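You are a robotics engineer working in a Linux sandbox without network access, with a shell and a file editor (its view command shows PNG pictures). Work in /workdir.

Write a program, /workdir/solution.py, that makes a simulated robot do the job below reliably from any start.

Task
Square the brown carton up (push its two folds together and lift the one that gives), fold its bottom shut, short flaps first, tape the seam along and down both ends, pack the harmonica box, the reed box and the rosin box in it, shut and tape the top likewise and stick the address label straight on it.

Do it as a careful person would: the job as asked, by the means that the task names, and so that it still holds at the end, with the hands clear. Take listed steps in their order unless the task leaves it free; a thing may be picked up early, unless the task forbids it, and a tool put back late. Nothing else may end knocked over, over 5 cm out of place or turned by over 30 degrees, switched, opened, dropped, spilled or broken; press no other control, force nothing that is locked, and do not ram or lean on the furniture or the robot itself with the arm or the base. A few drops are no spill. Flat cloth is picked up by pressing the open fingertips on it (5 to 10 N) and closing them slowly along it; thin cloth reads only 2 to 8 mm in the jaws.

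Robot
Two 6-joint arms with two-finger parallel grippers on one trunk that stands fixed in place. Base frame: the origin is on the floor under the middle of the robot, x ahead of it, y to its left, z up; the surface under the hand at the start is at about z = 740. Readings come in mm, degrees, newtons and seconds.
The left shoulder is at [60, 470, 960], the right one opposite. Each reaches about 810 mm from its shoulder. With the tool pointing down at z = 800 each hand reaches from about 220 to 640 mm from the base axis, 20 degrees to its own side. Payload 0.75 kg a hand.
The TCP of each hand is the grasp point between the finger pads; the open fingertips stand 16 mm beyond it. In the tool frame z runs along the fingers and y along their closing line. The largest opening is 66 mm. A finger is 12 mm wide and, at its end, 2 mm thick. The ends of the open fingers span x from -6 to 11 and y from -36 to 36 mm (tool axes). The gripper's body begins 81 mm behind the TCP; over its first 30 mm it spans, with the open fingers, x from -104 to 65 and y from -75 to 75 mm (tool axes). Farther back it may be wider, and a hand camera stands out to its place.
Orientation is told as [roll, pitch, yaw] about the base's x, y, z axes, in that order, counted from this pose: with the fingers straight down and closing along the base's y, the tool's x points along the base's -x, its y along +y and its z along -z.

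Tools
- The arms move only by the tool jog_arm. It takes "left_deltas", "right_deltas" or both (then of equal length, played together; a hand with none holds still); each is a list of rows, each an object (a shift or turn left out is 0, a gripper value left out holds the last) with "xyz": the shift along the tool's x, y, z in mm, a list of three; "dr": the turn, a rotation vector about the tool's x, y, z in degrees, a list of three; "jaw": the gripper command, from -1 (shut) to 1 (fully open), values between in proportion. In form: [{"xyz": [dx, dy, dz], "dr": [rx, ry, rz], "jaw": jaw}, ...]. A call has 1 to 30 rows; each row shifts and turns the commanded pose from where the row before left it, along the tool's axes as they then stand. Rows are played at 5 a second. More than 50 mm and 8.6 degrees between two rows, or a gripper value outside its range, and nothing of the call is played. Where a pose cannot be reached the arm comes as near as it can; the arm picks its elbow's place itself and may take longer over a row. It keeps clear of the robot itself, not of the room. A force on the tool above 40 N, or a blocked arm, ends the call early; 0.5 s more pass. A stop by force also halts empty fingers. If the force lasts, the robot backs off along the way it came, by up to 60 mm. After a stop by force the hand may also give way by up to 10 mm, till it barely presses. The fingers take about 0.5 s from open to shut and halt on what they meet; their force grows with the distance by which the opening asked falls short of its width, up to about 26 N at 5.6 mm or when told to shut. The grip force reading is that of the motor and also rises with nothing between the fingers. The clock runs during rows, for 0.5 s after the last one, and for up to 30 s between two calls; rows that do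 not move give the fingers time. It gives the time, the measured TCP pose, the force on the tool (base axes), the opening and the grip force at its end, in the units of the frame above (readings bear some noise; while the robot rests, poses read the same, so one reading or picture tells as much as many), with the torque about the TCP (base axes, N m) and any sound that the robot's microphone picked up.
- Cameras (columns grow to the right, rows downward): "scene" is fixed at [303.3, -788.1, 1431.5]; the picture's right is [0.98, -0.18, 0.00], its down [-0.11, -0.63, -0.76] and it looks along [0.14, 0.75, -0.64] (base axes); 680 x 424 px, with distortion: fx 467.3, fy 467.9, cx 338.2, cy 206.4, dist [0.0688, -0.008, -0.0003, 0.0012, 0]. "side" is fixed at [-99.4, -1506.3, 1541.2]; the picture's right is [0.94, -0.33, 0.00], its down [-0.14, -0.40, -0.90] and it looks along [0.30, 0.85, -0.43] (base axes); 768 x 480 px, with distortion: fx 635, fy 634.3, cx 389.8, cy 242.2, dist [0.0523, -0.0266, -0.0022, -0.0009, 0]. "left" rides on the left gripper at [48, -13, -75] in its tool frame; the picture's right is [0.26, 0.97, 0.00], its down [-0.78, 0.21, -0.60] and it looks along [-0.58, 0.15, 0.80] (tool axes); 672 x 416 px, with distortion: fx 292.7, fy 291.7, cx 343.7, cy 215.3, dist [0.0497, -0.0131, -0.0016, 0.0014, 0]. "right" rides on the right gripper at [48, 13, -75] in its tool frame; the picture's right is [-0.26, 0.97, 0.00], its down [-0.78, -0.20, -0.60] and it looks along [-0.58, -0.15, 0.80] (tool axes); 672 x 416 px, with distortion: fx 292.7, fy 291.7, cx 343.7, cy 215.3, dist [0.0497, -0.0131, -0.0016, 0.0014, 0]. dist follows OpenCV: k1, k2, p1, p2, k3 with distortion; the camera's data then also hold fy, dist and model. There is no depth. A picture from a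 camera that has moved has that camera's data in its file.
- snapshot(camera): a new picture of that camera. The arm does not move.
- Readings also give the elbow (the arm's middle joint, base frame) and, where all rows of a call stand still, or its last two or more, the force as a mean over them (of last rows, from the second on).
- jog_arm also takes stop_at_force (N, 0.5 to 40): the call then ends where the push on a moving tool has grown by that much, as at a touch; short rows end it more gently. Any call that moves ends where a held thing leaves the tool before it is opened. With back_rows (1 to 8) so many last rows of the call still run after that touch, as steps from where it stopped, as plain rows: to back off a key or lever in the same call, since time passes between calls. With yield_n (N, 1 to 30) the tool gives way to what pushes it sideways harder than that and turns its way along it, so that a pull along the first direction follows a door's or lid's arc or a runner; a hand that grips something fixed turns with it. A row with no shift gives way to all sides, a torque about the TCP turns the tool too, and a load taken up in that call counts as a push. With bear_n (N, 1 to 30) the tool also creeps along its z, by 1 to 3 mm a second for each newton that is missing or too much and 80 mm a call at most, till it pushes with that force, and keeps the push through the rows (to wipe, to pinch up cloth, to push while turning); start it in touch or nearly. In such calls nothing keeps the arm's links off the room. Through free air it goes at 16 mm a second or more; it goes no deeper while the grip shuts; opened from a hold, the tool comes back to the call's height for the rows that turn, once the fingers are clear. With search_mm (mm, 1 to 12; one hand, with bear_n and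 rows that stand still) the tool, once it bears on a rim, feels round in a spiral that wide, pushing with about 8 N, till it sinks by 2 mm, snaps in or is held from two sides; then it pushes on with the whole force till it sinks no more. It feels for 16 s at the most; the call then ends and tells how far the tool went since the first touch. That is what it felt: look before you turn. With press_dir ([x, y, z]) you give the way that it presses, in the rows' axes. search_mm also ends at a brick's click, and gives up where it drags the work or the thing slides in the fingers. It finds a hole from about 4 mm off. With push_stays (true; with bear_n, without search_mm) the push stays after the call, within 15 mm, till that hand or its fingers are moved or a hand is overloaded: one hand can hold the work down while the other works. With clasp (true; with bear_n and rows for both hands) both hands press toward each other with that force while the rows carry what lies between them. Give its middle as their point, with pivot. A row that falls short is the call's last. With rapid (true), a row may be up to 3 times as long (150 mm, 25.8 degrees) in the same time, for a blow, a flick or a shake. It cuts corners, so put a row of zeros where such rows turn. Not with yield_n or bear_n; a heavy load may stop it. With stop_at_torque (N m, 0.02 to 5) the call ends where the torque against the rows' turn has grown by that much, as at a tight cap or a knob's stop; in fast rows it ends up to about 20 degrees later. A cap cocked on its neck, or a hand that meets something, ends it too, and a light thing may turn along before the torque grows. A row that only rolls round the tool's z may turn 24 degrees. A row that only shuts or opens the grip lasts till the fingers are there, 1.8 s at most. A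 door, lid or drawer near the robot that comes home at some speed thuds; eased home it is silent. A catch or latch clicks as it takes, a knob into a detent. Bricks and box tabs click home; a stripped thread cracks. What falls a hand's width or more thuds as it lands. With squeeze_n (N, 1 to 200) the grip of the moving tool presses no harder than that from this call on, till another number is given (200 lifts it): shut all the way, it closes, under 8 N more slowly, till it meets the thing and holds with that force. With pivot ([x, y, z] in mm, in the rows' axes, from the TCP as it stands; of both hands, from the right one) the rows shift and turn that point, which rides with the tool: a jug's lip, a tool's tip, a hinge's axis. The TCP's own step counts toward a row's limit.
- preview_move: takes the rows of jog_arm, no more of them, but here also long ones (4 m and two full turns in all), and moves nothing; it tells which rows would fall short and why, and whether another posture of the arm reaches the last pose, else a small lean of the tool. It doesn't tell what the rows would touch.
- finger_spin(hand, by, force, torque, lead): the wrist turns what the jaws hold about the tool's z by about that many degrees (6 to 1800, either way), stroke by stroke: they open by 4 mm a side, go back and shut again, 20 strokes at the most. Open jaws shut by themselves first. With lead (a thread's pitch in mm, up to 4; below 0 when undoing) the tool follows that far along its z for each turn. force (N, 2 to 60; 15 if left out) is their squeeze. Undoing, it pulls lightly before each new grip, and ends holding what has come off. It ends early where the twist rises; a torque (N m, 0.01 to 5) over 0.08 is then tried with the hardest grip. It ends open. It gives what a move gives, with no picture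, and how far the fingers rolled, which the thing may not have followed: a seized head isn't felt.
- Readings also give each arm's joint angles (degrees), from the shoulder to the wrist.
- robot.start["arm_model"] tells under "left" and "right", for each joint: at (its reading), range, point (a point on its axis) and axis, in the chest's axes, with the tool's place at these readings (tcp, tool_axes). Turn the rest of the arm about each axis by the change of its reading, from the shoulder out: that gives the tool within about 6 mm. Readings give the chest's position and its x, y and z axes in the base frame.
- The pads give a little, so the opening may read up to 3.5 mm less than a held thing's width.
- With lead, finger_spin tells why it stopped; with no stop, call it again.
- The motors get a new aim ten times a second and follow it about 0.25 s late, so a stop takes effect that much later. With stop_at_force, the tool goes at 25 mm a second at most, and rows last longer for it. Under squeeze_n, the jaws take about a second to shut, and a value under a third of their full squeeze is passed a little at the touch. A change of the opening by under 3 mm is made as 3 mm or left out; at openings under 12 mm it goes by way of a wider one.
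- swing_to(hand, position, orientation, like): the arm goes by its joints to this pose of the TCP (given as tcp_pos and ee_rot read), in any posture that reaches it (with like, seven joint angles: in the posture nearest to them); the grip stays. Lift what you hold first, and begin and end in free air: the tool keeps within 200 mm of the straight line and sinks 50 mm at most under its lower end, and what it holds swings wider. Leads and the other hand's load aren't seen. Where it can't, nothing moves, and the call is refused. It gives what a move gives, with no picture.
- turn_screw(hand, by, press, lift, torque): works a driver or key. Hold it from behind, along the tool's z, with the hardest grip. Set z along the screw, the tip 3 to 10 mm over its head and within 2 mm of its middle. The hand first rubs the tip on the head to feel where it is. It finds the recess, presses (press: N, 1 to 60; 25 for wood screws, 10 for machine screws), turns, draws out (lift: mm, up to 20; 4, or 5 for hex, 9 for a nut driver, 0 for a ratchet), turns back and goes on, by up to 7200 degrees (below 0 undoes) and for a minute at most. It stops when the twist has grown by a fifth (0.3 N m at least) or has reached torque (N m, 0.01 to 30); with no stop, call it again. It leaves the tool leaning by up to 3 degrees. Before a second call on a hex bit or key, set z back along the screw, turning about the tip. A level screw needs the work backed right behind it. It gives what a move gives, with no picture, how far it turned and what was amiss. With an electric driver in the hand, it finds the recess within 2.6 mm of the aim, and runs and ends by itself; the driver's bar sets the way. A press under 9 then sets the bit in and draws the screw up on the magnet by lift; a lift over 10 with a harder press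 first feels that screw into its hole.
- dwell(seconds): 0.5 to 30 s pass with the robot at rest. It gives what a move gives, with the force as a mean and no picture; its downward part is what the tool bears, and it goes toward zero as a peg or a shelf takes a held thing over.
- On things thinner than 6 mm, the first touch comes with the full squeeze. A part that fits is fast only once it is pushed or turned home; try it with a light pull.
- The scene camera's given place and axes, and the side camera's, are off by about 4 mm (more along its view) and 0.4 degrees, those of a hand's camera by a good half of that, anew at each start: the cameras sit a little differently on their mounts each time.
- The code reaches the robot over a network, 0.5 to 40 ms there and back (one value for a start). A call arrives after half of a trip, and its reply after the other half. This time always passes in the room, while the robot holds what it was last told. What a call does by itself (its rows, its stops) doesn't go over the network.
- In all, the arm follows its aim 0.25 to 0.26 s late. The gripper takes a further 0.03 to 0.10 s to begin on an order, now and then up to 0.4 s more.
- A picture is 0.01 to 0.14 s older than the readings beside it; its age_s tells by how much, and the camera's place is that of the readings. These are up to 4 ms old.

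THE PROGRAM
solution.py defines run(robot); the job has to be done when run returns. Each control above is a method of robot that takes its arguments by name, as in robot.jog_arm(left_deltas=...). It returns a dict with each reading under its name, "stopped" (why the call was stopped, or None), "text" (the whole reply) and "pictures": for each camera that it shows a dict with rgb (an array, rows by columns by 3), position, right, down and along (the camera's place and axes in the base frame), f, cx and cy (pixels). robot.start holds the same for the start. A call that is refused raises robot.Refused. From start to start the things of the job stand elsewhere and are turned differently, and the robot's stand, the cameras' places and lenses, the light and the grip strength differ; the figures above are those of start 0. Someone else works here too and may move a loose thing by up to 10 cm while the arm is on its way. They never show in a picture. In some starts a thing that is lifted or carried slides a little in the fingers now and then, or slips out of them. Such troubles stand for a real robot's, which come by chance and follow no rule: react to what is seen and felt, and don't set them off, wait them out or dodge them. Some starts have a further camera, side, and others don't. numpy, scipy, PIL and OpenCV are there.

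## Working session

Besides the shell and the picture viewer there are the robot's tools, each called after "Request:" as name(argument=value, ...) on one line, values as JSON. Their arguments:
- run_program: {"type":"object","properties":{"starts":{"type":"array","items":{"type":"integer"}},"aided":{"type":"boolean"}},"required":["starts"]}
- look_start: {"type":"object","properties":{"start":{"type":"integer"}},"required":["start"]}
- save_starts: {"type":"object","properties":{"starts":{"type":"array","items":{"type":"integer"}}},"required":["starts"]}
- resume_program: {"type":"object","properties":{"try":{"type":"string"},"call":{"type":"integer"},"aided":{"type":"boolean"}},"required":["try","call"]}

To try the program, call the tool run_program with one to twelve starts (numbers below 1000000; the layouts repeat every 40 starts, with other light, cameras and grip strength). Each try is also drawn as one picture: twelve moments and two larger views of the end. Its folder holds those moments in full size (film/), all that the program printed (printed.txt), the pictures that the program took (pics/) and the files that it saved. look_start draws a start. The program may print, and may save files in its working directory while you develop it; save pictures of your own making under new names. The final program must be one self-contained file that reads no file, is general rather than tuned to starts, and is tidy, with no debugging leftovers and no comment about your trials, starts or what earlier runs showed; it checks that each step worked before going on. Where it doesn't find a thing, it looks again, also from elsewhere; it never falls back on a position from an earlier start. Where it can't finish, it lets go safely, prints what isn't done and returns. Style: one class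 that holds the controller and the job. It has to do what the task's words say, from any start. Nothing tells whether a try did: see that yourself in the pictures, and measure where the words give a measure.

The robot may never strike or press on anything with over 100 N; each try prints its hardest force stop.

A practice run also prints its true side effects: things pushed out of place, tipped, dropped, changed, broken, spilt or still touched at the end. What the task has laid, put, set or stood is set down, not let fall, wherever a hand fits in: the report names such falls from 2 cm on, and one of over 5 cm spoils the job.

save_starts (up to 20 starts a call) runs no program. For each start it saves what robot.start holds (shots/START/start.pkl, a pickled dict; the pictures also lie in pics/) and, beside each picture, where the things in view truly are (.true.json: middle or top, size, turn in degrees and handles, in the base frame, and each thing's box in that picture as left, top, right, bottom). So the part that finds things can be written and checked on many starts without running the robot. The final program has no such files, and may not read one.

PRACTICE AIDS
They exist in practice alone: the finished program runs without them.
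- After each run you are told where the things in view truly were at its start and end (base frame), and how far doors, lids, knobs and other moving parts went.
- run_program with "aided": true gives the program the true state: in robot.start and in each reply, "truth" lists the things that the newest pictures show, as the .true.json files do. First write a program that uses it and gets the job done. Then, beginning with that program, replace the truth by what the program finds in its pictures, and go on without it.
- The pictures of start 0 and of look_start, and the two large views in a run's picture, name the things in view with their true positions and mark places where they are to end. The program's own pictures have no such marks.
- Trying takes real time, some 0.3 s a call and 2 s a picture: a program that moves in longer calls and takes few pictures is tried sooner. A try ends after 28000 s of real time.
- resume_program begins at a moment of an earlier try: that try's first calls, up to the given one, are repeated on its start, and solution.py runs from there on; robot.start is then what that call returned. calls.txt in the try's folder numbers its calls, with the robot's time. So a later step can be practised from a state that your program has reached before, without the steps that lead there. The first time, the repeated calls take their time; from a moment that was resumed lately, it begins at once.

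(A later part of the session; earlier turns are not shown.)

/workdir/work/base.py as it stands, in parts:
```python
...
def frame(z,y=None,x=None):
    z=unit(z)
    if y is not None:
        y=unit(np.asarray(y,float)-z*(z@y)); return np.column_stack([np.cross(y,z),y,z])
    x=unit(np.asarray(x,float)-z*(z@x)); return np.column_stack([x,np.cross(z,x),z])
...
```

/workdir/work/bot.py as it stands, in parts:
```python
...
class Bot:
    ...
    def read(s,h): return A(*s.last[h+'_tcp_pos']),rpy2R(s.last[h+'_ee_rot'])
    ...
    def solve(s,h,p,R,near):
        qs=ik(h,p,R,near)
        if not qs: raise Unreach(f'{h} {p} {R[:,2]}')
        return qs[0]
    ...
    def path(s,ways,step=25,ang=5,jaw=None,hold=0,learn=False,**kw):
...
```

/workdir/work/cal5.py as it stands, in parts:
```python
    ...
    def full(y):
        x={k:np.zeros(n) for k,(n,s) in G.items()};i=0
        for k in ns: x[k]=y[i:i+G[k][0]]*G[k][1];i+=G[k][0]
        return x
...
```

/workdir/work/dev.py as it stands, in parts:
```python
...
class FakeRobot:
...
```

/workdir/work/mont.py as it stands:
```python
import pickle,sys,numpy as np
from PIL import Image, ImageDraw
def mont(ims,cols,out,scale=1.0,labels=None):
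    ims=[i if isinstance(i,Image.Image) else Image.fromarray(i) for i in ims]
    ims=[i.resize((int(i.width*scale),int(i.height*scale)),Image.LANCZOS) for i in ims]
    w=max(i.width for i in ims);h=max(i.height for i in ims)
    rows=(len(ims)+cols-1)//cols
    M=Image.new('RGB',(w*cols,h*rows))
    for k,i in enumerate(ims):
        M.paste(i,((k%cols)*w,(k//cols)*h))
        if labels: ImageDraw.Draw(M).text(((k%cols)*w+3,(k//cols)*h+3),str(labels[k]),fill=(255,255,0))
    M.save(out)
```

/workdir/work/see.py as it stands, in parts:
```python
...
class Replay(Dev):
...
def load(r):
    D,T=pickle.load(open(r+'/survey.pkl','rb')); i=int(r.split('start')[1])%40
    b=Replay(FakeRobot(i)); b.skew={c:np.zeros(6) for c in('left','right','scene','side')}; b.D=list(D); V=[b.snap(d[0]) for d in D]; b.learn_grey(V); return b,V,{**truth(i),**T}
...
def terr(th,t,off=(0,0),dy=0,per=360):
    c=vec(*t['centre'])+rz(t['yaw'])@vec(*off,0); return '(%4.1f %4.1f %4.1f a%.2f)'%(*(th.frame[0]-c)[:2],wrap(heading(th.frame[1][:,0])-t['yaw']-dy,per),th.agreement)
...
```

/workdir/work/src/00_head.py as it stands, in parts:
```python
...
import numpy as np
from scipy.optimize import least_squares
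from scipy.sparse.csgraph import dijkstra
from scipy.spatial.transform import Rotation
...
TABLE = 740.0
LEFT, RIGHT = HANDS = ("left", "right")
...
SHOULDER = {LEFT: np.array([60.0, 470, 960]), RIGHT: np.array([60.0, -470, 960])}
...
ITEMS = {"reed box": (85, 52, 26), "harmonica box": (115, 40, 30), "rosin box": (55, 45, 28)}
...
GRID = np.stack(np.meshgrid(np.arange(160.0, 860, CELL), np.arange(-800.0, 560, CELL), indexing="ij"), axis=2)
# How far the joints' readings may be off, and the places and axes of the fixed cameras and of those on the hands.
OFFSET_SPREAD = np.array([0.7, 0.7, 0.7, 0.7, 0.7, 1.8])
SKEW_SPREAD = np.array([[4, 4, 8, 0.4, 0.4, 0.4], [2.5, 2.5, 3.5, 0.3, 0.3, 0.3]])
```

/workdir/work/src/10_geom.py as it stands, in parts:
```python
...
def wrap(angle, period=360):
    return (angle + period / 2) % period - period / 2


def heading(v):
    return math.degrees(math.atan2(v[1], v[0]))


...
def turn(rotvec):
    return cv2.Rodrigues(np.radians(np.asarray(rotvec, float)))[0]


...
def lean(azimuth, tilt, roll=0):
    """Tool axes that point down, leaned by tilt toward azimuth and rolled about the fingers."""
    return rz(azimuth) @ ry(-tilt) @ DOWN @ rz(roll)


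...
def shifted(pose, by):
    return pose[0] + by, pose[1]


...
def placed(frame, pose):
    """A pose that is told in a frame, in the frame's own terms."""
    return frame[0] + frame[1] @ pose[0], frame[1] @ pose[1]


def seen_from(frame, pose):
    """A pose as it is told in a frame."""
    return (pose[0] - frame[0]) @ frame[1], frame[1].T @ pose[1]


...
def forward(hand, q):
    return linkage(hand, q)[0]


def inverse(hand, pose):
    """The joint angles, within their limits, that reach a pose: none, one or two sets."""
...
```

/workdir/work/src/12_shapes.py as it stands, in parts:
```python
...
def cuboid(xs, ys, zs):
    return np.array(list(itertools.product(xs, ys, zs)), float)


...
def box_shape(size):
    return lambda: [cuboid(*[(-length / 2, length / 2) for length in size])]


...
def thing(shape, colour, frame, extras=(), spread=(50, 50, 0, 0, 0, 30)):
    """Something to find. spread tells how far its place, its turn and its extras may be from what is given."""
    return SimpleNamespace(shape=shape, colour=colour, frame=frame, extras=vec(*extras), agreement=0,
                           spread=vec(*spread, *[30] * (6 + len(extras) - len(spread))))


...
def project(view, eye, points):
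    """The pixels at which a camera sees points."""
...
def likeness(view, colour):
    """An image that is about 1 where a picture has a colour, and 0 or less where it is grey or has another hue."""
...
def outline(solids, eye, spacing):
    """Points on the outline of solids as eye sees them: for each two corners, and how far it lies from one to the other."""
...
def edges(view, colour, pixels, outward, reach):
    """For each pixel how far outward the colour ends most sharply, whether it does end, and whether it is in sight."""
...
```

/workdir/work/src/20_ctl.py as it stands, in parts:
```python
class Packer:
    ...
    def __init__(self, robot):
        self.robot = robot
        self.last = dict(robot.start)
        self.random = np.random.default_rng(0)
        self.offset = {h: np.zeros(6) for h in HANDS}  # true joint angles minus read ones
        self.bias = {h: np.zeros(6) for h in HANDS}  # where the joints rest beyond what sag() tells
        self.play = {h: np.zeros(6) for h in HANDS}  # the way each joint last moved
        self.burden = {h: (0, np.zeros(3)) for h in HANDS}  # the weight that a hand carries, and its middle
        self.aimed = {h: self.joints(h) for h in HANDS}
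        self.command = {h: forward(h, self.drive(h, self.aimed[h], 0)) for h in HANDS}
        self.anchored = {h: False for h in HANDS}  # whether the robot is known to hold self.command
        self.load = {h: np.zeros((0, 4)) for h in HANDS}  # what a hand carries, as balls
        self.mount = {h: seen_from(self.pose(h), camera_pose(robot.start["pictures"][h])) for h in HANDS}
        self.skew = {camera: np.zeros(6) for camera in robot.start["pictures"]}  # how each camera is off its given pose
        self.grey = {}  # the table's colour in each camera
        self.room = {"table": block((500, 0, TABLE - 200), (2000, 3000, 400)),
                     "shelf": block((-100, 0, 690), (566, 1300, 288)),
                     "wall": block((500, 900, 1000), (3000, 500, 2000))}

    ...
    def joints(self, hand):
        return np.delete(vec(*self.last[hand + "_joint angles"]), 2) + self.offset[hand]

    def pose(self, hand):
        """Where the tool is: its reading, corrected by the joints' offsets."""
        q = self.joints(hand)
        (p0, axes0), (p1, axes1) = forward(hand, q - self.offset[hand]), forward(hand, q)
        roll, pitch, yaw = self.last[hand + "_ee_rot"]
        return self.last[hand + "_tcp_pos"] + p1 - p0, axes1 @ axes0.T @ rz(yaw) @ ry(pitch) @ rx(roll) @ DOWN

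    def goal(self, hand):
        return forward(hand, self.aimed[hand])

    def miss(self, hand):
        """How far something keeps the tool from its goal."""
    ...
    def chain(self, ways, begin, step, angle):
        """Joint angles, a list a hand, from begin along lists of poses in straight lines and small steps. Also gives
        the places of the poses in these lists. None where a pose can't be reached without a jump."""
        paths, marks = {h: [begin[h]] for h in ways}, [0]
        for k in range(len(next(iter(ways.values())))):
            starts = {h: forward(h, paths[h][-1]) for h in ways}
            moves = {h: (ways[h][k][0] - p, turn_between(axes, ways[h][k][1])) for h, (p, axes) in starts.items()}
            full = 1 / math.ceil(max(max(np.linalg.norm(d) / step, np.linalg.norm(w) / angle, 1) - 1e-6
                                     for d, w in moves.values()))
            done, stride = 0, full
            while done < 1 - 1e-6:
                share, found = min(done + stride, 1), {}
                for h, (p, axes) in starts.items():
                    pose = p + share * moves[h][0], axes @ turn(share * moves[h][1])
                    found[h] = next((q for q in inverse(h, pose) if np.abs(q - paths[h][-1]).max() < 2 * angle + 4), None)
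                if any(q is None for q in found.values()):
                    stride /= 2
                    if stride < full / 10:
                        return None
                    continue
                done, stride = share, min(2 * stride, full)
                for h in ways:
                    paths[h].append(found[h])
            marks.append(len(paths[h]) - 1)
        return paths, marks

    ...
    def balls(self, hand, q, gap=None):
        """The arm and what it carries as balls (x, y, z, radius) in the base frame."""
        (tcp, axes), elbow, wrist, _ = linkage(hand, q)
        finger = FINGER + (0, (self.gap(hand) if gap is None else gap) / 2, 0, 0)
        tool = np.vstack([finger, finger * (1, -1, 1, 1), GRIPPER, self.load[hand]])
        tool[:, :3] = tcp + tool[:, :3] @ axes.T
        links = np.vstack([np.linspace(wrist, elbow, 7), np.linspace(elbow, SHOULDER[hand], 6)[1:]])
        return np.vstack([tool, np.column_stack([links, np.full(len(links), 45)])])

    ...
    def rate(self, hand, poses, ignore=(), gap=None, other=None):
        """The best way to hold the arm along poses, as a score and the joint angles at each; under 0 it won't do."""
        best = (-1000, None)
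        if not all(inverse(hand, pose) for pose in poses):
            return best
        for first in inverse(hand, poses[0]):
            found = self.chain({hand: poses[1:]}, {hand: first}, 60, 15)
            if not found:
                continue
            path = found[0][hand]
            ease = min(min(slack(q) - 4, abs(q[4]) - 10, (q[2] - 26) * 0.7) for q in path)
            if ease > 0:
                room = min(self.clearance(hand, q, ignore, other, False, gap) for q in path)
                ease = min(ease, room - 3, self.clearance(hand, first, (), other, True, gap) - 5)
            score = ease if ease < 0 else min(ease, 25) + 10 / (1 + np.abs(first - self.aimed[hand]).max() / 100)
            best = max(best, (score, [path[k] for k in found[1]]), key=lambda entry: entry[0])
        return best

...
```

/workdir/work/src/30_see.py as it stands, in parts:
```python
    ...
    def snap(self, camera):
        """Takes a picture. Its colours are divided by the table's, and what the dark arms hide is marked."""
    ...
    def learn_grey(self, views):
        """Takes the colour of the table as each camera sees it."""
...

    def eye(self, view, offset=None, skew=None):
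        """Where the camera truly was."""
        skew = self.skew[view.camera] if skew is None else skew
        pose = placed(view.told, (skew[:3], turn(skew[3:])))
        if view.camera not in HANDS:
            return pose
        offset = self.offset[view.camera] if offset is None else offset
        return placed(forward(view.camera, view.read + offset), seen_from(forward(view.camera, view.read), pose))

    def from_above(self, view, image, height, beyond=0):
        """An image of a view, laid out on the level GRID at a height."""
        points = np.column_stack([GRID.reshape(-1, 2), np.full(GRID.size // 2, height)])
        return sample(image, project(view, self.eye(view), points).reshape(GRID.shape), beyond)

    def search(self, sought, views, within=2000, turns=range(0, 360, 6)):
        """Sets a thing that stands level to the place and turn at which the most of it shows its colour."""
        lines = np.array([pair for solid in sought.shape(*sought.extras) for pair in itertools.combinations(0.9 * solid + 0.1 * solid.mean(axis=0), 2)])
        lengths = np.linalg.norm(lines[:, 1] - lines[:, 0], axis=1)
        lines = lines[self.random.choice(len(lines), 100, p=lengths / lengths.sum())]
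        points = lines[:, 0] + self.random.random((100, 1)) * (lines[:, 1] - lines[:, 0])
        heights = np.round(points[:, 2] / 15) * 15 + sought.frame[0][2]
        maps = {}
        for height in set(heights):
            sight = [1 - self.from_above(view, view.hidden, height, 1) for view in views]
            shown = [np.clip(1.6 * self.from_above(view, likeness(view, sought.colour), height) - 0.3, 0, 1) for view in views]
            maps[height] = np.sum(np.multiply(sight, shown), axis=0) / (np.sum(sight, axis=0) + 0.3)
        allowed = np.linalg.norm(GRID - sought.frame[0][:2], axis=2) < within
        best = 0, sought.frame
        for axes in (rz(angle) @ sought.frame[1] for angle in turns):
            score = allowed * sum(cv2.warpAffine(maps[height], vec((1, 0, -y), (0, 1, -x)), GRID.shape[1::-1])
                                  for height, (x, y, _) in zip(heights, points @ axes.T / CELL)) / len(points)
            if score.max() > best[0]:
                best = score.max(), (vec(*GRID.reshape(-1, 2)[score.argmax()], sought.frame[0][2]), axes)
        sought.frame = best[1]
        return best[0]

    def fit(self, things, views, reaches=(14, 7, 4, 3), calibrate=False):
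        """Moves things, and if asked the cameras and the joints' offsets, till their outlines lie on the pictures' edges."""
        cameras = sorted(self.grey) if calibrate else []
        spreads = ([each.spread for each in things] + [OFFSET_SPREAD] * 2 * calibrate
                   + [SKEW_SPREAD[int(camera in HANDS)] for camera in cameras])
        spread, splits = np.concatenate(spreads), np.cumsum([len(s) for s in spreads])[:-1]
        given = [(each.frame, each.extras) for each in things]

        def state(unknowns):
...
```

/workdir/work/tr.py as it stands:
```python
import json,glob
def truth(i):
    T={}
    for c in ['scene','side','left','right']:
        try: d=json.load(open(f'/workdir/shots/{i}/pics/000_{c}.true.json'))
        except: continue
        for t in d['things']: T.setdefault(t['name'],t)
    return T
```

View /workdir/work/c1.png

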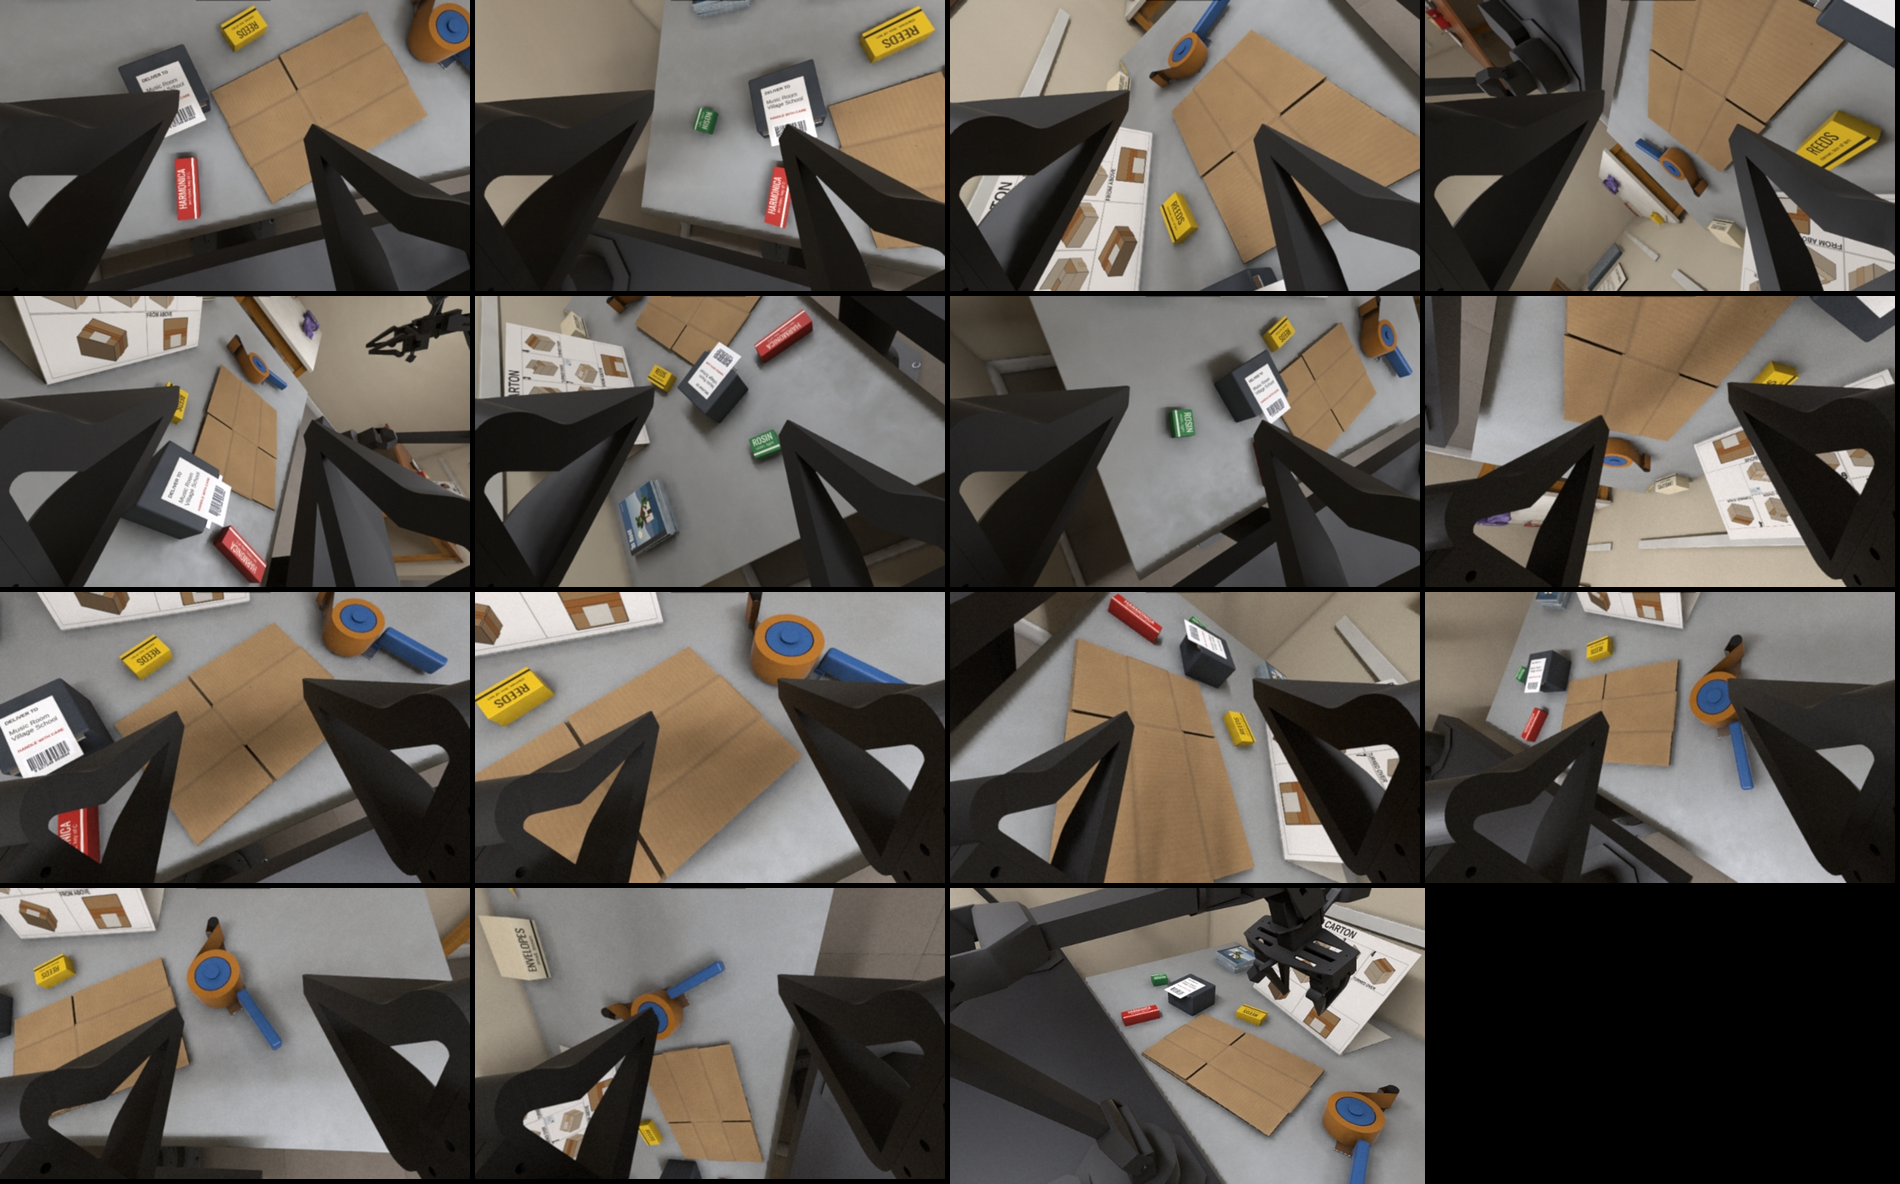

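```bash
cd /workdir/work
python3 - <<'E'
import re
p='src/00_head.py'; s=open(p).read()
s=s.replace('''# How far the joints' readings may be off, and the places and axes of the fixed cameras and of those on the hands.
OFFSET_SPREAD = np.array([0.7, 0.7, 0.7, 0.7, 0.7, 1.8])
SKEW_SPREAD = np.array([[4, 4, 8, 0.4, 0.4, 0.4], [2.5, 2.5, 3.5, 0.3, 0.3, 0.3]])''','''# How far an arm's joints and shoulder may be off their readings, and the places and axes of fixed and hand cameras.
ARM_SPREAD = np.array([0.8, 0.3, 0.35, 2.5, 1.5, 2.6, 4, 1.2, 1.6])
SKEW_SPREAD = np.array([[4, 4, 8, 0.4, 0.4, 0.4], [1.6, 1.6, 3.5, 0.2, 0.2, 0.15]])''')
s=s.replace('from scipy.optimize import least_squares\n','')
open(p,'w').write(s)
p='src/20_ctl.py'; s=open(p).read()
s=s.replace('''        self.bias =''','''        self.shift = {h: np.zeros(3) for h in HANDS}  # the shoulder's true place minus its given one
        self.bias =''')
s=s.replace('''        """Where the tool is: its reading, corrected by the joints' offsets."""
        q = self.joints(hand)
        (p0, axes0), (p1, axes1) = forward(hand, q - self.offset[hand]), forward(hand, q)''','''        """Where the tool is: its reading, corrected by what the pictures have told of the arm."""
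        q = self.joints(hand)
        (p0, axes0), (p1, axes1) = forward(hand, q - self.offset[hand]), shifted(forward(hand, q), self.shift[hand])''')
s=s.replace('''        return forward(hand, self.aimed[hand])

''','''        return shifted(forward(hand, self.aimed[hand]), self.shift[hand])

    def postures(self, hand, pose):
        return inverse(hand, shifted(pose, -self.shift[hand]))

''')
s=s.replace("moves = {h: (ways[h][k][0] - p,","moves = {h: (ways[h][k][0] - self.shift[h] - p,")
s=s.replace("return np.vstack([tool, np.column_stack([links, np.full(len(links), 45)])])","return np.vstack([tool, np.column_stack([links, np.full(len(links), 45)])]) + (*self.shift[hand], 0)")
s=s.replace("if not all(inverse(hand, pose) for pose in poses):","if not all(self.postures(hand, pose) for pose in poses):").replace("for first in inverse(hand, poses[0]):","for first in self.postures(hand, poses[0]):")
open(p,'w').write(s)
p='src/30_see.py'; s=open(p).read()
i=s.index('    def eye('); j=s.index('    def from_above')
s=s[:i]+'''    def eye(self, view, arm=None, skew=None):
        """Where the camera truly was."""
        camera = view.camera
        skew = self.skew[camera] if skew is None else skew
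        pose = placed(view.told, (skew[:3], turn(skew[3:])))
        if camera not in HANDS:
            return pose
        offset, shift = (self.offset[camera], self.shift[camera]) if arm is None else (arm[:6], arm[6:])
        return placed(shifted(forward(camera, view.read + offset), shift), seen_from(forward(camera, view.read), pose))

'''+s[j:]
i=s.index('    def fit(')
s=s[:i]+'''    def fit(self, things, views, reaches=(14, 10, 7, 4, 3, 3), calibrate=False):
        """Moves things, and if asked the cameras and arms, till the things' outlines lie on the pictures' edges."""
        hands, cameras = (HANDS, sorted(self.grey)) if calibrate else ((), ())
        spreads = [each.spread for each in things] + [ARM_SPREAD for _ in hands] + [SKEW_SPREAD[int(c in HANDS)] for c in cameras]
        splits = np.cumsum([len(s) for s in spreads])[:-1]
        spread = np.concatenate(spreads)
        values = np.concatenate([0 * each.spread for each in things] + [np.append(self.offset[h], self.shift[h]) for h in hands]
                                + [self.skew[c] for c in cameras])
        changes = np.diag(spread)[spread > 0]

        def state(values):
            parts = iter(np.split(values, splits))
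            poses = [((each.frame[0] + v[:3], turn(v[3:6]) @ each.frame[1]), each.extras + v[6:]) for each, v in zip(things, parts)]
            return poses, dict(zip(hands, parts)), dict(zip(cameras, parts))

        def scene(values):
            poses, arms, skews = state(values)
            return ([[frame[0] + solid @ frame[1].T for solid in each.shape(*extras)] for each, (frame, extras) in zip(things, poses)],
                    [self.eye(view, arms.get(view.camera), skews.get(view.camera)) for view in views])

        def misses(values):
            solids, eyes = scene(values)
            corners = [np.vstack(shape) for shape in solids]
            return np.concatenate([[]] + [((project(views[v], eyes[v], corners[t][i] + share * (corners[t][j] - corners[t][i]))
                                            - pixels) * outward).sum(axis=1) for t, v, i, j, share, pixels, outward in matches])

        for reach in reaches:
            solids, eyes = scene(values)
            matches, counts = [], np.zeros((len(things), 2))
            for (t, each), (v, view) in itertools.product(enumerate(things), enumerate(views)):
                i, j, share = outline(solids[t], eyes[v], 8 / view.focal[0])
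                if not len(i):
                    continue
                corners = np.vstack(solids[t])
                pixels, ahead = (project(view, eyes[v], corners[i] + s * (corners[j] - corners[i])) for s in (share, share + 0.01))
                outward = (ahead - pixels)[:, ::-1] * (1, -1) / (np.linalg.norm(ahead - pixels, axis=1, keepdims=True) + 1e-9)
                away, found, in_sight = edges(view, each.colour, pixels, outward, reach)
                counts[t] += np.sum(found & in_sight & (np.abs(away) < 1.5)), np.sum(in_sight)
                matches.append((t, v, *[a[found] for a in (i, j, share, pixels + away[:, None] * outward, outward)]))
            errors = misses(values)
            slopes = np.column_stack([(misses(values + 1e-3 * change) - errors) * 1e3 for change in changes])
            step = np.zeros(len(changes))
            for soft in (0.3 + reach / 8) * vec(4, 2, 1, 1, 1, 1):
                weighted = slopes.T / (1 + ((errors + slopes @ step) / soft) ** 2)
                step = -np.linalg.solve(weighted @ slopes + np.eye(len(step)), weighted @ errors + values[spread > 0] / spread[spread > 0])
            values = values + step @ changes
        poses, arms, skews = state(values)
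        self.debug = matches, misses(values), scene(values)
        for each, pose, (agreeing, in_sight) in zip(things, poses, counts):
            (each.frame, each.extras), each.agreement = pose, agreeing / (in_sight + 5)
        for hand, arm in arms.items():
            self.aimed[hand] = self.aimed[hand] + arm[:6] - self.offset[hand]
            self.offset[hand], self.shift[hand] = arm[:6], arm[6:]
        self.skew.update(skews)
'''
open(p,'w').write(s)
p='src/12_shapes.py'; s=open(p).read()
s=s.replace("return lambda: [cuboid(*[(-length / 2, length / 2) for length in size])]","return lambda: [cuboid(*[(0.4 - length / 2, length / 2 - 0.4) for length in size])]")
open(p,'w').write(s)
E
cat > cal6.py <<'E'
import sys; sys.path.insert(0,'/workdir/work')
from see import *
X=pickle.load(open('/tmp/X.pkl','rb'))
def rel(b,k,h,th,t,off=(0,0),dy=0,per=360):
    """where the hand truly gets to when sent to the thing, minus the thing's true place"""
    c=vec(*t['centre'])+rz(t['yaw'])@vec(*off,0); c[2]=th.frame[0][2]; S=SHOULDER[h]
    for tilt in (0,30,50,70):
        qs=b.postures(h,(th.frame[0],lean(heading(c-S),tilt)))
        if qs: break
    else: return vec(0,0,0,0)
    x=X[h][k]; p,A=forward(h,qs[0]-b.offset[h]+x['off']); A0=forward(h,qs[0])[1]
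    return np.r_[p+x['base']-c,wrap(heading(A@A0.T@th.frame[1][:,0])-t['yaw']-dy,per)]
if __name__=='__main__':
  E=[]
  for k,r in enumerate(sorted(glob.glob('/workdir/runs/055_*'))):
    t0=time.time(); b,V,T=load(r)
    c=thing(flat_shape,'brown',(vec(0,0,TABLE),np.eye(3))); s=b.search(c,V,turns=range(0,180,4))
    if abs(wrap(heading(c.frame[1][:,0])-T['brown carton']['yaw']))>90: c.frame=c.frame[0],c.frame[1]@rz(180)
    b.fit([c],V,(25,18,12,8,5,4),True)
    e1=[rel(b,k,h,c,T['brown carton'],(85,0)) for h in HANDS]
    I={n:thing(box_shape(ITEMS[n]),col,(vec(0,0,TABLE+ITEMS[n][2]/2),np.eye(3))) for n,col in (('reed box','yellow'),('harmonica box','red'),('rosin box','green'))}
    sc=[b.search(i,V,turns=range(0,180,10)) for i in I.values()]
    g=thing(gun_shape,'blue',(vec(0,0,769),np.eye(3))); sc.append(b.search(g,V))
    l=thing(label_shape,'white',(vec(0,0,815),np.eye(3))); sc.append(b.search(l,V,turns=range(-90,90,10)))
    b.fit([*I.values(),g,l],V,(12,8,5)); b.fit([c,*I.values(),g,l],V,(5,4,3,3),True)
    e=[rel(b,k,h,c,T['brown carton'],(85,0)) for h in HANDS]+[rel(b,k,LEFT,I[n],T[n],per=180) for n in I]+[rel(b,k,RIGHT,g,T['blue tape gun']),rel(b,k,LEFT,l,T['address label'],dy=90)]; E.append(e)
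    np.set_printoptions(precision=1)
    print(r[-2:],np.round(sc,2).tolist(),'agr',[round(t.agreement,2) for t in (c,*I.values(),g,l)],terr(c,T['brown carton'],(85,0)),'%.0fs'%(time.time()-t0)); print('    ',*e1,'|',*e)
  print(np.sqrt((np.array(E)**2).mean(0)))
E
OMP_NUM_THREADS=1 python3 cal6.py 2>&1 | sed 's/np.float64//g' | cut -c1-250
```

```text
40 [0.8100000023841858, 0.7900000214576721, 0.7099999785423279, 0.7699999809265137, 0.75] agr [(0.85), (0.95), (0.93), (0.91), (0.77), (0.15)] (-3.6  3.2  0.7 a0.85) 6s
     [0. 0. 0. 0.] [-3.5 -0.1  0.8  0.5] | [0. 0. 0. 0.] [-3.5 -0.1  0.8  0.5] [-2.1  0.3  0.6 -0.4] [-1.7  0.6  0.6 -0.4] [-1.1  0.9  0.5 -0.3] [-3.2 -0.4  0.7  0. ] [0. 0. 0. 0.]
42 [0.7900000214576721, 0.7799999713897705, 0.6800000071525574, 0.800000011920929, 0.800000011920929] agr [(0.8), (0.94), (0.97), (0.89), (0.7), (0.15)] (-1.8  3.6 -0.1 a0.80) 6s
     [0. 0. 0. 0.] [-3.6 -0.1  1.2 -0.8] | [0. 0. 0. 0.] [-3.3  0.   1.  -0.7] [-0.9  0.1  0.4 -0. ] [-0.1  1.4  0.4 -0.5] [ 0.3 -0.3  0.4 -0.5] [-4.8 -0.5  1.1 -0.2] [0. 0. 0. 0.]
46 [0.7900000214576721, 0.7799999713897705, 0.7400000095367432, 0.7799999713897705, 0.7300000190734863] agr [(0.9), (0.9), (0.95), (0.91), (0.63), (0.79)] (-2.1  1.6  0.5 a0.90) 6s
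     [0. 0. 0. 0.] [-0.4  0.8  0.3  0.4] | [0. 0. 0. 0.] [-0.2  0.9  0.1  0.4] [-1.7  1.6 -1.  -0.1] [-0.2  0.9 -0.8  0.3] [-0.9  1.6 -1.1 -0. ] [-0.7  1.7  0.6  0.3] [ 0.3  0.9 -0.5  0.1]
48 [0.7099999785423279, 0.75, 0.5, 0.6899999976158142, 0.699999988079071] agr [(0.88), (0.92), (0.97), (0.39), (0.77), (0.85)] (-2.5  2.1  0.2 a0.88) 6s
     [0. 0. 0. 0.] [-1.  -0.1 -0.5  0.1] | [0. 0. 0. 0.] [-0.9  0.2  0.1  0.1] [-0.6  0.2  0.1 -0.2] [-0.2  0.4  0.1 -0.3] [  2.1   6.8   0.1 -88.6] [-1.5  0.7  0.1  0.1] [-1.2  0.1  0.1  0. ]
50 [0.5899999737739563, 0.800000011920929, 0.6700000166893005, 0.7699999809265137, 0.8500000238418579] agr [(0.78), (0.78), (0.88), (0.96), (0.76), (0.92)] (-2.7 -0.7 -0.6 a0.78) 6s
     [0. 0. 0. 0.] [-2.  -0.9 -0.3 -0.6] | [0. 0. 0. 0.] [-1.7 -0.4  0.2 -0.6] [-0.6 -1.3  0.1 -0.5] [-1.4 -0.6  0.1 -0.8] [ 0.1 -0.2  0.2 -0.7] [-2.1 -1.  -0.   0.8] [-0.1 -1.1 -0.  -0.4]
54 [0.75, 0.75, 0.6499999761581421, 0.7699999809265137, 0.7900000214576721] agr [(0.78), (0.85), (0.77), (0.85), (0.76), (0.81)] (-4.6  2.7 -0.2 a0.78) 6s
     [0. 0. 0. 0.] [-2.3 -0.   0.6 -0.1] | [0. 0. 0. 0.] [-2.3 -0.1  0.8 -0. ] [ 0.5 -0.7 -0.1 -0.5] [-1.   1.1 -0.4 -0.8] [ 0.1  0.  -0.6 -0.4] [-5.6 -0.5  0.9  0.2] [-0.3 -0.7  0.2 -0.7]
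59 [0.7599999904632568, 0.7400000095367432, 0.7300000190734863, 0.7900000214576721, 0.7300000190734863] agr [(0.84), (0.93), (0.89), (0.95), (0.82), (0.13)] ( 2.4 -0.1  0.4 a0.84) 6s
     [0. 0. 0. 0.] [1.5 0.3 1.2 0.5] | [0. 0. 0. 0.] [1.7 0.4 0.6 0.6] [ 0.5 -1.5 -0.4  0.6] [ 0.6 -1.2 -0.4 -0.3] [ 1.2 -1.1 -0.5  0.1] [ 0.5 -0.5  0.6  0.7] [0. 0. 0. 0.]
60 [0.8399999737739563, 0.7799999713897705, 0.5899999737739563, 0.7599999904632568, 0.7900000214576721] agr [(0.86), (0.98), (0.96), (0.82), (0.77), (0.92)] ( 1.3  0.3 -0.3 a0.86) 6s
     [0. 0. 0. 0.] [ 1.6  0.9 -0.3 -0.3] | [0. 0. 0. 0.] [ 1.9  1.2 -0.5 -0.2] [0. 0. 0. 0.] [ 0.5 -0.2 -0.4  0.7] [-0.4  0.6 -0.4  0.2] [ 3.9  1.4 -0.5  0.1] [ 0.5  0.7 -0.3  0.5]
61 [0.7699999809265137, 0.699999988079071, 0.6800000071525574, 0.75, 0.7699999809265137] agr [(0.83), (0.87), (0.76), (0.79), (0.77), (0.89)] (-5.8  1.9  0.4 a0.83) 6s
     [0. 0. 0. 0.] [-2.4 -0.7  1.5  0.2] | [0. 0. 0. 0.] [-2.6 -0.6  2.   0.4] [-1.7  1.5 -1.  -0.2] [-3.3  0.8 -1.1 -0.4] [-1.5  1.4 -1.3 -1. ] [-3.   0.8  2.  -0. ] [-1.5  1.4 -0.6  0.1]
65 [0.7599999904632568, 0.6700000166893005, 0.6800000071525574, 0.75, 0.6800000071525574] agr [(0.84), (0.94), (0.86), (0.92), (0.76), (0.87)] ( 3.1 -2.6 -0.6 a0.84) 6s
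     [0. 0. 0. 0.] [-0.8 -0.9  0.6 -0.4] | [0. 0. 0. 0.] [-0.6 -0.8  0.4 -0.4] [ 1.4 -1.9  1.2  0.4] [ 0.2 -1.2  1.2  0.4] [ 0.1 -1.5  1.  -1.1] [-0.4 -0.9  0.4 -0.2] [ 1.8 -2.9  0.9 -0.3]
76 [0.6800000071525574, 0.7900000214576721, 0.7300000190734863, 0.7699999809265137, 0.800000011920929] agr [(0.85), (0.88), (0.97), (0.95), (0.71), (0.18)] (-6.3  1.6  0.4 a0.85) 6s
     [0. 0. 0. 0.] [-2.8 -0.8  0.2  0.5] | [0. 0. 0. 0.] [-2.6 -0.6  0.3  0.5] [-2.2  0.1  0.5 -0.3] [-2.1  1.   0.6  0.2] [-1.8  0.2  0.5  0.1] [-2.4  0.7  0.6  0.1] [0. 0. 0. 0.]
79 [0.7699999809265137, 0.75, 0.5299999713897705, 0.7400000095367432, 0.8100000023841858] agr [(0.83), (0.85), (0.96), (0.75), (0.74), (0.94)] ( 1.1  1.9  0.0 a0.83) 6s
     [0. 0. 0. 0.] [-0.7 -1.   0.6 -0.4] | [0. 0. 0. 0.] [-0.4 -0.4  0.4 -0.2] [-0.1 -0.   0.4 -0.1] [ 0.3 -0.4  0.6 -0.7] [ 0.5 -1.   0.4 -0.3] [-3.5  1.6  0.4 -0.2] [-0.1 -1.3  0.3 -0.3]
[[ 0.   0.   0.   0. ]
 [ 2.1  0.6  0.8  0.4]
 [ 1.3  1.   0.6  0.3]
 [ 1.3  0.9  0.6  0.5]
 [ 1.1  2.2  0.7 25.6]
 [ 3.1  1.   0.8  0.3]
 [ 0.8  1.1  0.4  0.3]]
```

```bash
cd /workdir/work; cat > /tmp/a.py <<'E'
import sys; sys.path.insert(0,'/workdir/work')
from see import *
ims=[]
for k,r in enumerate(sorted(glob.glob('/workdir/runs/055_*'))):
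    b,V,T=load(r)
    c=thing(flat_shape,'brown',(vec(0,0,TABLE),np.eye(3))); s=b.search(c,V,turns=range(0,180,4)); b.fit([c],V,(25,18,12,8,5,4),True)
    import copy; ag=[]
    for a in (0,180):
        d=copy.copy(c); d.frame=c.frame[0],c.frame[1]@rz(a); b.fit([d],V,(4,3)); ag.append((round(d.agreement,2),round(wrap(heading(d.frame[1][:,0])-T['brown carton']['yaw']))))
    print(r[-2:],ag)
    S=np.array([b.from_above(v,v.balanced,TABLE) for v in V]); H=np.array([b.from_above(v,v.hidden,TABLE,1)>0 for v in V])
    S[H]=np.nan; M=np.nan_to_num(np.nanmedian(S,0))
    grey=(np.ptp(S,axis=3)<0.07*S.mean(3))&(abs(S.mean(3)-1)<.35); n=(~H).sum(0); fr=grey.sum(0)/(n+.5)
    ims.append(np.hstack([np.clip(M*150,0,255),np.repeat(fr[...,None]*255,3,2)]).astype(np.uint8)[::-1,::-1])
mont(ims,3,'/workdir/work/c1.png',1.35)
E
OMP_NUM_THREADS=1 python3 /tmp/a.py 2>&1 | grep -v -i warn| grep -v nanmed | sed 's/np.float64//g'
```

```text
40 [((0.56), -179), ((0.48), 1)]
42 [((0.52), -180), ((0.4), 0)]
46 [((0.53), -179), ((0.41), 1)]
48 [((0.55), -179), ((0.53), 0)]
50 [((0.49), -180), ((0.42), -1)]
54 [((0.5), -180), ((0.5), -1)]
59 [((0.56), -179), ((0.4), 1)]
60 [((0.54), -180), ((0.45), 0)]
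61 [((0.55), -179), ((0.44), 1)]
65 [((0.46), 180), ((0.47), -1)]
76 [((0.5), -179), ((0.46), 0)]
79 [((0.44), 180), ((0.51), 0)]
```

View /workdir/work/c1.png

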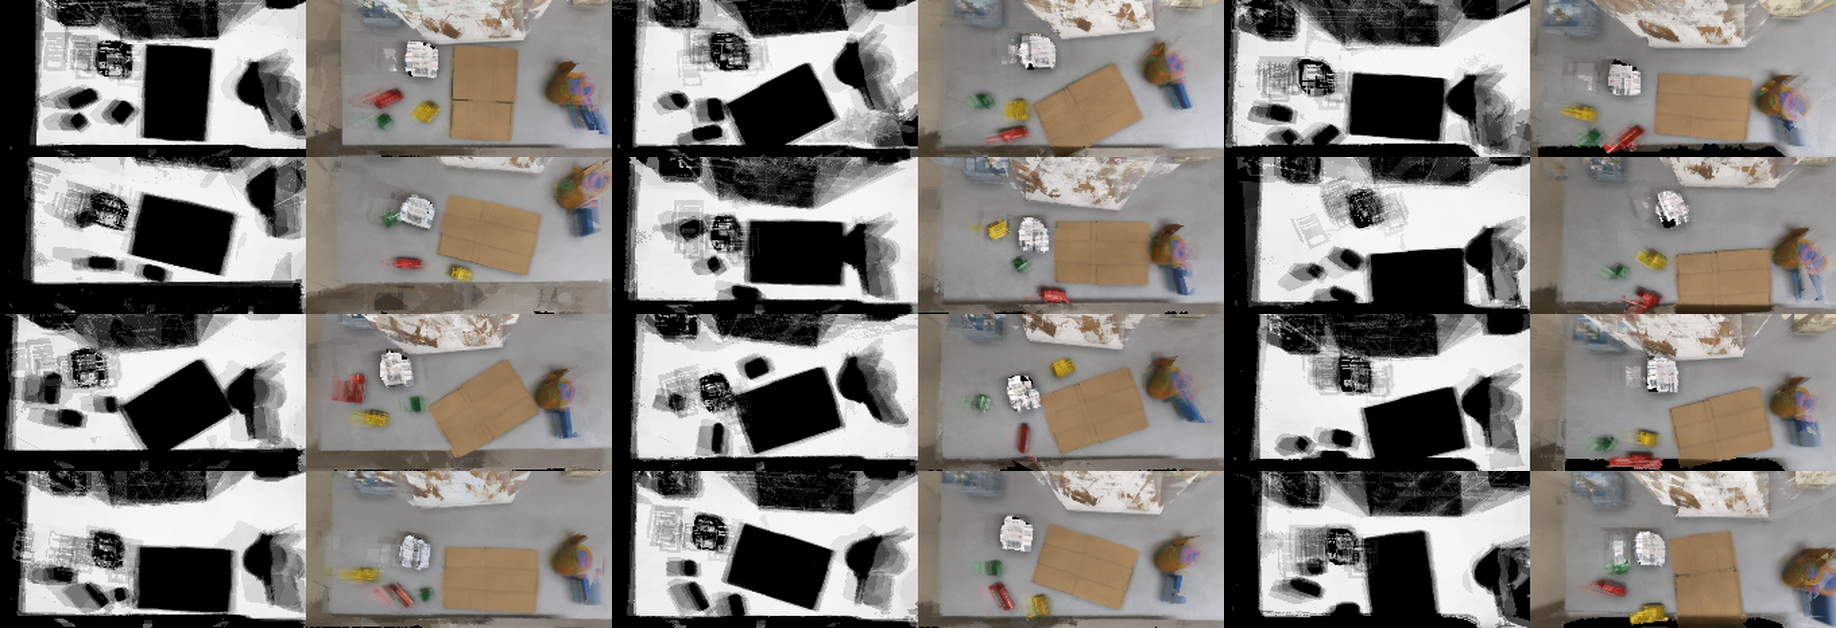

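```bash
cd /workdir/work; python3 - <<'E'
p='src/30_see.py'; s=open(p).read()
i=s.index('    def search('); j=s.index('    def fit(')
s=s[:i]+'''    def search(self, sought, views, within=2000, turns=range(0, 360, 6)):
        """Sets a thing that stands level to the place and turn at which it best shows its colour, and its surroundings don't."""
        solids = sought.shape(*sought.extras)
        lines = np.array([pair for solid in solids for pair in itertools.combinations(0.9 * solid + 0.1 * solid.mean(axis=0), 2)])
        lengths = np.linalg.norm(lines[:, 1] - lines[:, 0], axis=1)
        lines = lines[self.random.choice(len(lines), 100, p=lengths / lengths.sum())]
        corners = np.vstack(solids)
        around = [corners[np.argmax(corners @ way + corners[:, 2] / 100)] + 20 * way for way in (rz(a)[0] for a in range(5, 360, 15))]
        points = np.vstack([lines[:, 0] + self.random.random((100, 1)) * (lines[:, 1] - lines[:, 0]), around])
        weights = [1 / len(lines)] * len(lines) + [-0.5 / len(around)] * len(around)
        heights = np.round(points[:, 2] / 15) * 15 + sought.frame[0][2]
        maps = {}
        for height in set(heights):
            sight = [1 - self.from_above(view, view.hidden, height, 1) for view in views]
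            shown = [np.clip(1.6 * self.from_above(view, likeness(view, sought.colour), height) - 0.3, 0, 1) for view in views]
            maps[height] = np.sum(np.multiply(sight, shown), axis=0) / (np.sum(sight, axis=0) + 0.3)
        allowed = np.linalg.norm(GRID - sought.frame[0][:2], axis=2) < within
        best = 0, sought.frame
        for axes in (rz(angle) @ sought.frame[1] for angle in turns):
            score = allowed * sum(weight * cv2.warpAffine(maps[height], vec((1, 0, -y), (0, 1, -x)), GRID.shape[1::-1])
                                  for weight, height, (x, y, _) in zip(weights, heights, points @ axes.T / CELL))
            if score.max() > best[0]:
                best = score.max(), (vec(*GRID.reshape(-1, 2)[score.argmax()], sought.frame[0][2]), axes)
        sought.frame = best[1]
        return best[0]

'''+s[j:]
open(p,'w').write(s)
E
cat > lay2.py <<'E'
import sys; sys.path.insert(0,'/workdir/work')
from see import *
L={}; ims=[]
for i in range(40):
    b=Replay(FakeRobot(i)); P=b.robot.start['pictures']; b.D=[(c,P[c],None) for c in P]; V=[b.snap(c) for c in P]; b.learn_grey([v for v in V]); T=truth(i)
    F=[v for v in V if v.camera in('scene','side')]
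    g=thing(gun_shape,'blue',(vec(430,-580,769),np.eye(3))); s=b.search(g,F,200,range(-40,60,5)); b.fit([g],F)
    l=thing(leaflet_shape,'white',(vec(700,-250,740),np.eye(3))); s2=b.search(l,F,400,range(-30,30,4)); b.fit([l],F,(20,14,8,5,3))
    v=V[list(P).index('scene')]; S=b.from_above(v,v.balanced,TABLE); grey=(np.ptp(S,axis=2)<0.07*S.mean(2))&(abs(S.mean(2)-1)<.35)
    f=grey[:,70:190].mean(1); k=np.argmax(f>.22); edge=GRID[k,0,0]-3
    f=grey[k+3:k+40].mean(0); left=GRID[0,len(f)-1-np.argmax(f[::-1]>.5),1]
    F2=lambda t,off=(0,0,0),dy=0:(vec(*t['centre'])+rz(t['yaw'])@vec(*off),rz(t['yaw']+dy))
    L[i]=dict(gun=g.frame,leaflet=l.frame,edge=edge,left=left,carton=F2(T['brown carton'],(85,0,0)),label=F2(T['address label'],dy=90),**{n:F2(T[n]) for n in ITEMS})
    lf=[t for n,t in T.items() if 'leaflet' in n or 'sheet' in n or 'card' in n]
    print(i,'edge',edge,left,'gun',g.frame[0][:2].round(),round(heading(g.frame[1][:,0])),'%.2f'%g.agreement,'leaf',l.frame[0][:2].round(),round(heading(l.frame[1][:,0])),'%.2f'%l.agreement,'label',L[i]['label'][0][:2].round(),round(heading(L[i]['label'][1][:,0])),'cart',L[i]['carton'][0][:2].round(),round(T['brown carton']['yaw']))
print(list(T)); pickle.dump(L,open('/workdir/work/layouts.pkl','wb'))
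E
OMP_NUM_THREADS=1 python3 lay2.py 2>&1 | sed 's/np.float64//g; s/\.\([] ]\)/\1/g' | cut -c1-250
```

```text
0 edge 211.0 388.0 gun [ 423 -579] 22 0.88 leaf [ 674 -202] 2 0.37 label [549  38] -2 cart [ 444 -231] -4
1 edge 205.0 442.0 gun [ 415 -593] 20 0.48 leaf [ 652 -280] 17 0.27 label [520  70] 0 cart [ 390 -250] -90
2 edge 217.0 454.0 gun [ 510 -530] 22 0.79 leaf [ 718 -288] 5 0.55 label [583   7] 3 cart [ 368 -201] -63
3 edge 217.0 400.0 gun [ 468 -625] 12 0.67 leaf [ 670 -274] -11 0.50 label [521  46] 1 cart [ 416 -280] -75
4 edge 235.0 376.0 gun [ 445 -635] 30 0.63 leaf [ 699 -279] 15 0.56 label [559  66] 3 cart [ 477 -301] -82
5 edge 217.0 358.0 gun [ 430 -693] 22 0.40 leaf [ 605 -359] -6 0.32 label [500  21] 0 cart [ 395 -282] -107
6 edge 217.0 484.0 gun [ 359 -534] 11 0.72 leaf [ 659 -206] -1 0.39 label [470 120] 0 cart [ 386 -218] -95
7 edge 259.0 382.0 gun [ 561 -650] 17 0.61 leaf [ 674 -358] -8 0.20 label [586  23] -21 cart [ 381 -326] -96
8 edge 289.0 394.0 gun [ 647 -634] 6 0.61 leaf [ 753 -435] 23 0.23 label [572  48] -16 cart [ 508 -263] -104
9 edge 247.0 490.0 gun [ 450 -541] 20 0.74 leaf [ 724 -312] 18 0.61 label [576 141] -32 cart [ 352 -228] -84
10 edge 217.0 178.0 gun [ 396 -541] 11 0.65 leaf [ 654 -130] -8 0.29 label [461  35] 0 cart [ 427 -264] -91
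11 edge 223.0 448.0 gun [ 543 -597] 11 0.58 leaf [ 724 -256] 4 0.61 label [594 -19] -1 cart [ 384 -283] -68
12 edge 283.0 436.0 gun [ 507 -587] 11 0.42 leaf [ 634 -313] -27 0.22 label [620  70] 0 cart [ 490 -250] -90
13 edge 247.0 370.0 gun [ 477 -610] 29 0.49 leaf [ 717 -221] -7 0.42 label [564  47] 15 cart [ 468 -305] -77
14 edge 211.0 142.0 gun [ 391 -597] 10 0.68 leaf [ 738 -320] -1 0.55 label [581 -91] 22 cart [ 306 -307] -86
15 edge 247.0 388.0 gun [ 459 -638] 11 0.66 leaf [ 700 -331] -5 0.33 label [570  20] 0 cart [ 440 -300] -90
16 edge 289.0 418.0 gun [ 552 -612] 8 0.73 leaf [ 725 -183] -7 0.71 label [623 144] -18 cart [ 442 -318] -91
17 edge 241.0 382.0 gun [ 436 -654] 5 0.54 leaf [ 683 -396] 7 0.22 label [553  40] 6 cart [ 439 -329] -92
18 edge 217.0 388.0 gun [ 412 -641] 8 0.69 leaf [ 706 -355] 12 0.13 label [520  20] 0 cart [ 390 -300] -90
19 edge 157.0 106.0 gun [ 447 -536] 8 0.72 leaf [ 700 -113] 5 0.63 label [564 144] 7 cart [ 428 -234] -60
20 edge 217.0 226.0 gun [ 504 -546] 30 0.51 leaf [ 731 -140] -5 0.39 label [458  72] 14 cart [ 420 -231] -72
21 edge 223.0 322.0 gun [ 424 -596] 8 0.56 leaf [ 707 -227] 0 0.18 label [541 -42] 3 cart [ 355 -298] -77
22 edge 223.0 412.0 gun [ 331 -608] 31 0.19 leaf [ 649 -158] -9 0.35 label [466  77] 1 cart [ 420 -226] -85
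23 edge 217.0 442.0 gun [ 520 -557] -11 0.75 leaf [ 707 -200] 10 0.60 label [531  84] 3 cart [ 395 -244] -97
24 edge 241.0 382.0 gun [ 499 -534] 9 0.60 leaf [ 714 -198] 2 0.24 label [580 108] -12 cart [ 344 -190] -89
25 edge 217.0 280.0 gun [ 415 -618] 12 0.59 leaf [ 717 -149] 5 0.36 label [453  75] -8 cart [ 373 -264] -92
26 edge 247.0 430.0 gun [ 531 -574] -7 0.45 leaf [ 629 -202] -13 0.25 label [477 113] -8 cart [ 404 -292] -94
27 edge 217.0 442.0 gun [ 420 -583] 11 0.69 leaf [ 719 -246] 0 0.55 label [520  70] 0 cart [ 390 -250] -90
28 edge 229.0 250.0 gun [ 365 -585] 10 0.72 leaf [ 679 -246] -6 0.39 label [470  70] 0 cart [ 340 -250] -90
29 edge 223.0 448.0 gun [ 478 -586] 35 0.69 leaf [ 681 -339] 6 0.45 label [577  33] 22 cart [ 338 -266] -85
30 edge 247.0 388.0 gun [ 397 -604] -11 0.57 leaf [ 656 -376] -17 0.21 label [520  27] 10 cart [ 440 -314] -89
31 edge 223.0 412.0 gun [ 448 -597] -1 0.69 leaf [ 662 -281] -15 0.22 label [480 115] 10 cart [ 339 -276] -95
32 edge 247.0 394.0 gun [ 483 -643] 16 0.72 leaf [ 704 -360] -4 0.36 label [599  49] 4 cart [ 451 -325] -108
33 edge 247.0 490.0 gun [ 465 -534] 11 0.91 leaf [ 686 -223] -12 0.17 label [570 120] 0 cart [ 440 -200] -90
34 edge 217.0 454.0 gun [ 332 -585] 13 0.90 leaf [ 649 -248] 1 0.27 label [454 131] -1 cart [ 387 -226] -63
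35 edge 205.0 310.0 gun [ 406 -636] 8 0.63 leaf [ 645 -367] -34 0.14 label [520  20] 0 cart [ 390 -300] -90
36 edge 229.0 406.0 gun [ 432 -569] -9 0.46 leaf [ 708 -393] 11 0.28 label [538 112] -6 cart [ 436 -191] -108
37 edge 211.0 454.0 gun [ 410 -616] 18 0.57 leaf [ 706 -243] 2 0.49 label [570  59] -21 cart [ 408 -273] -92
38 edge 247.0 304.0 gun [ 465 -638] 9 0.63 leaf [ 758 -305] 0 0.60 label [570  20] 0 cart [ 440 -300] -90
39 edge 271.0 370.0 gun [ 366 -620] 11 0.90 leaf [ 679 -326] -19 0.18 label [470  20] 0 cart [ 371 -228] -172
['brown carton', 'harmonica box', 'brown carton inside', 'reed box', 'rosin box', 'address label', 'brown carton back bottom flap', 'brown carton back wall', 'label feeder', 'brown carton back top flap', 'brown carton right top flap', 'brown carton f
```

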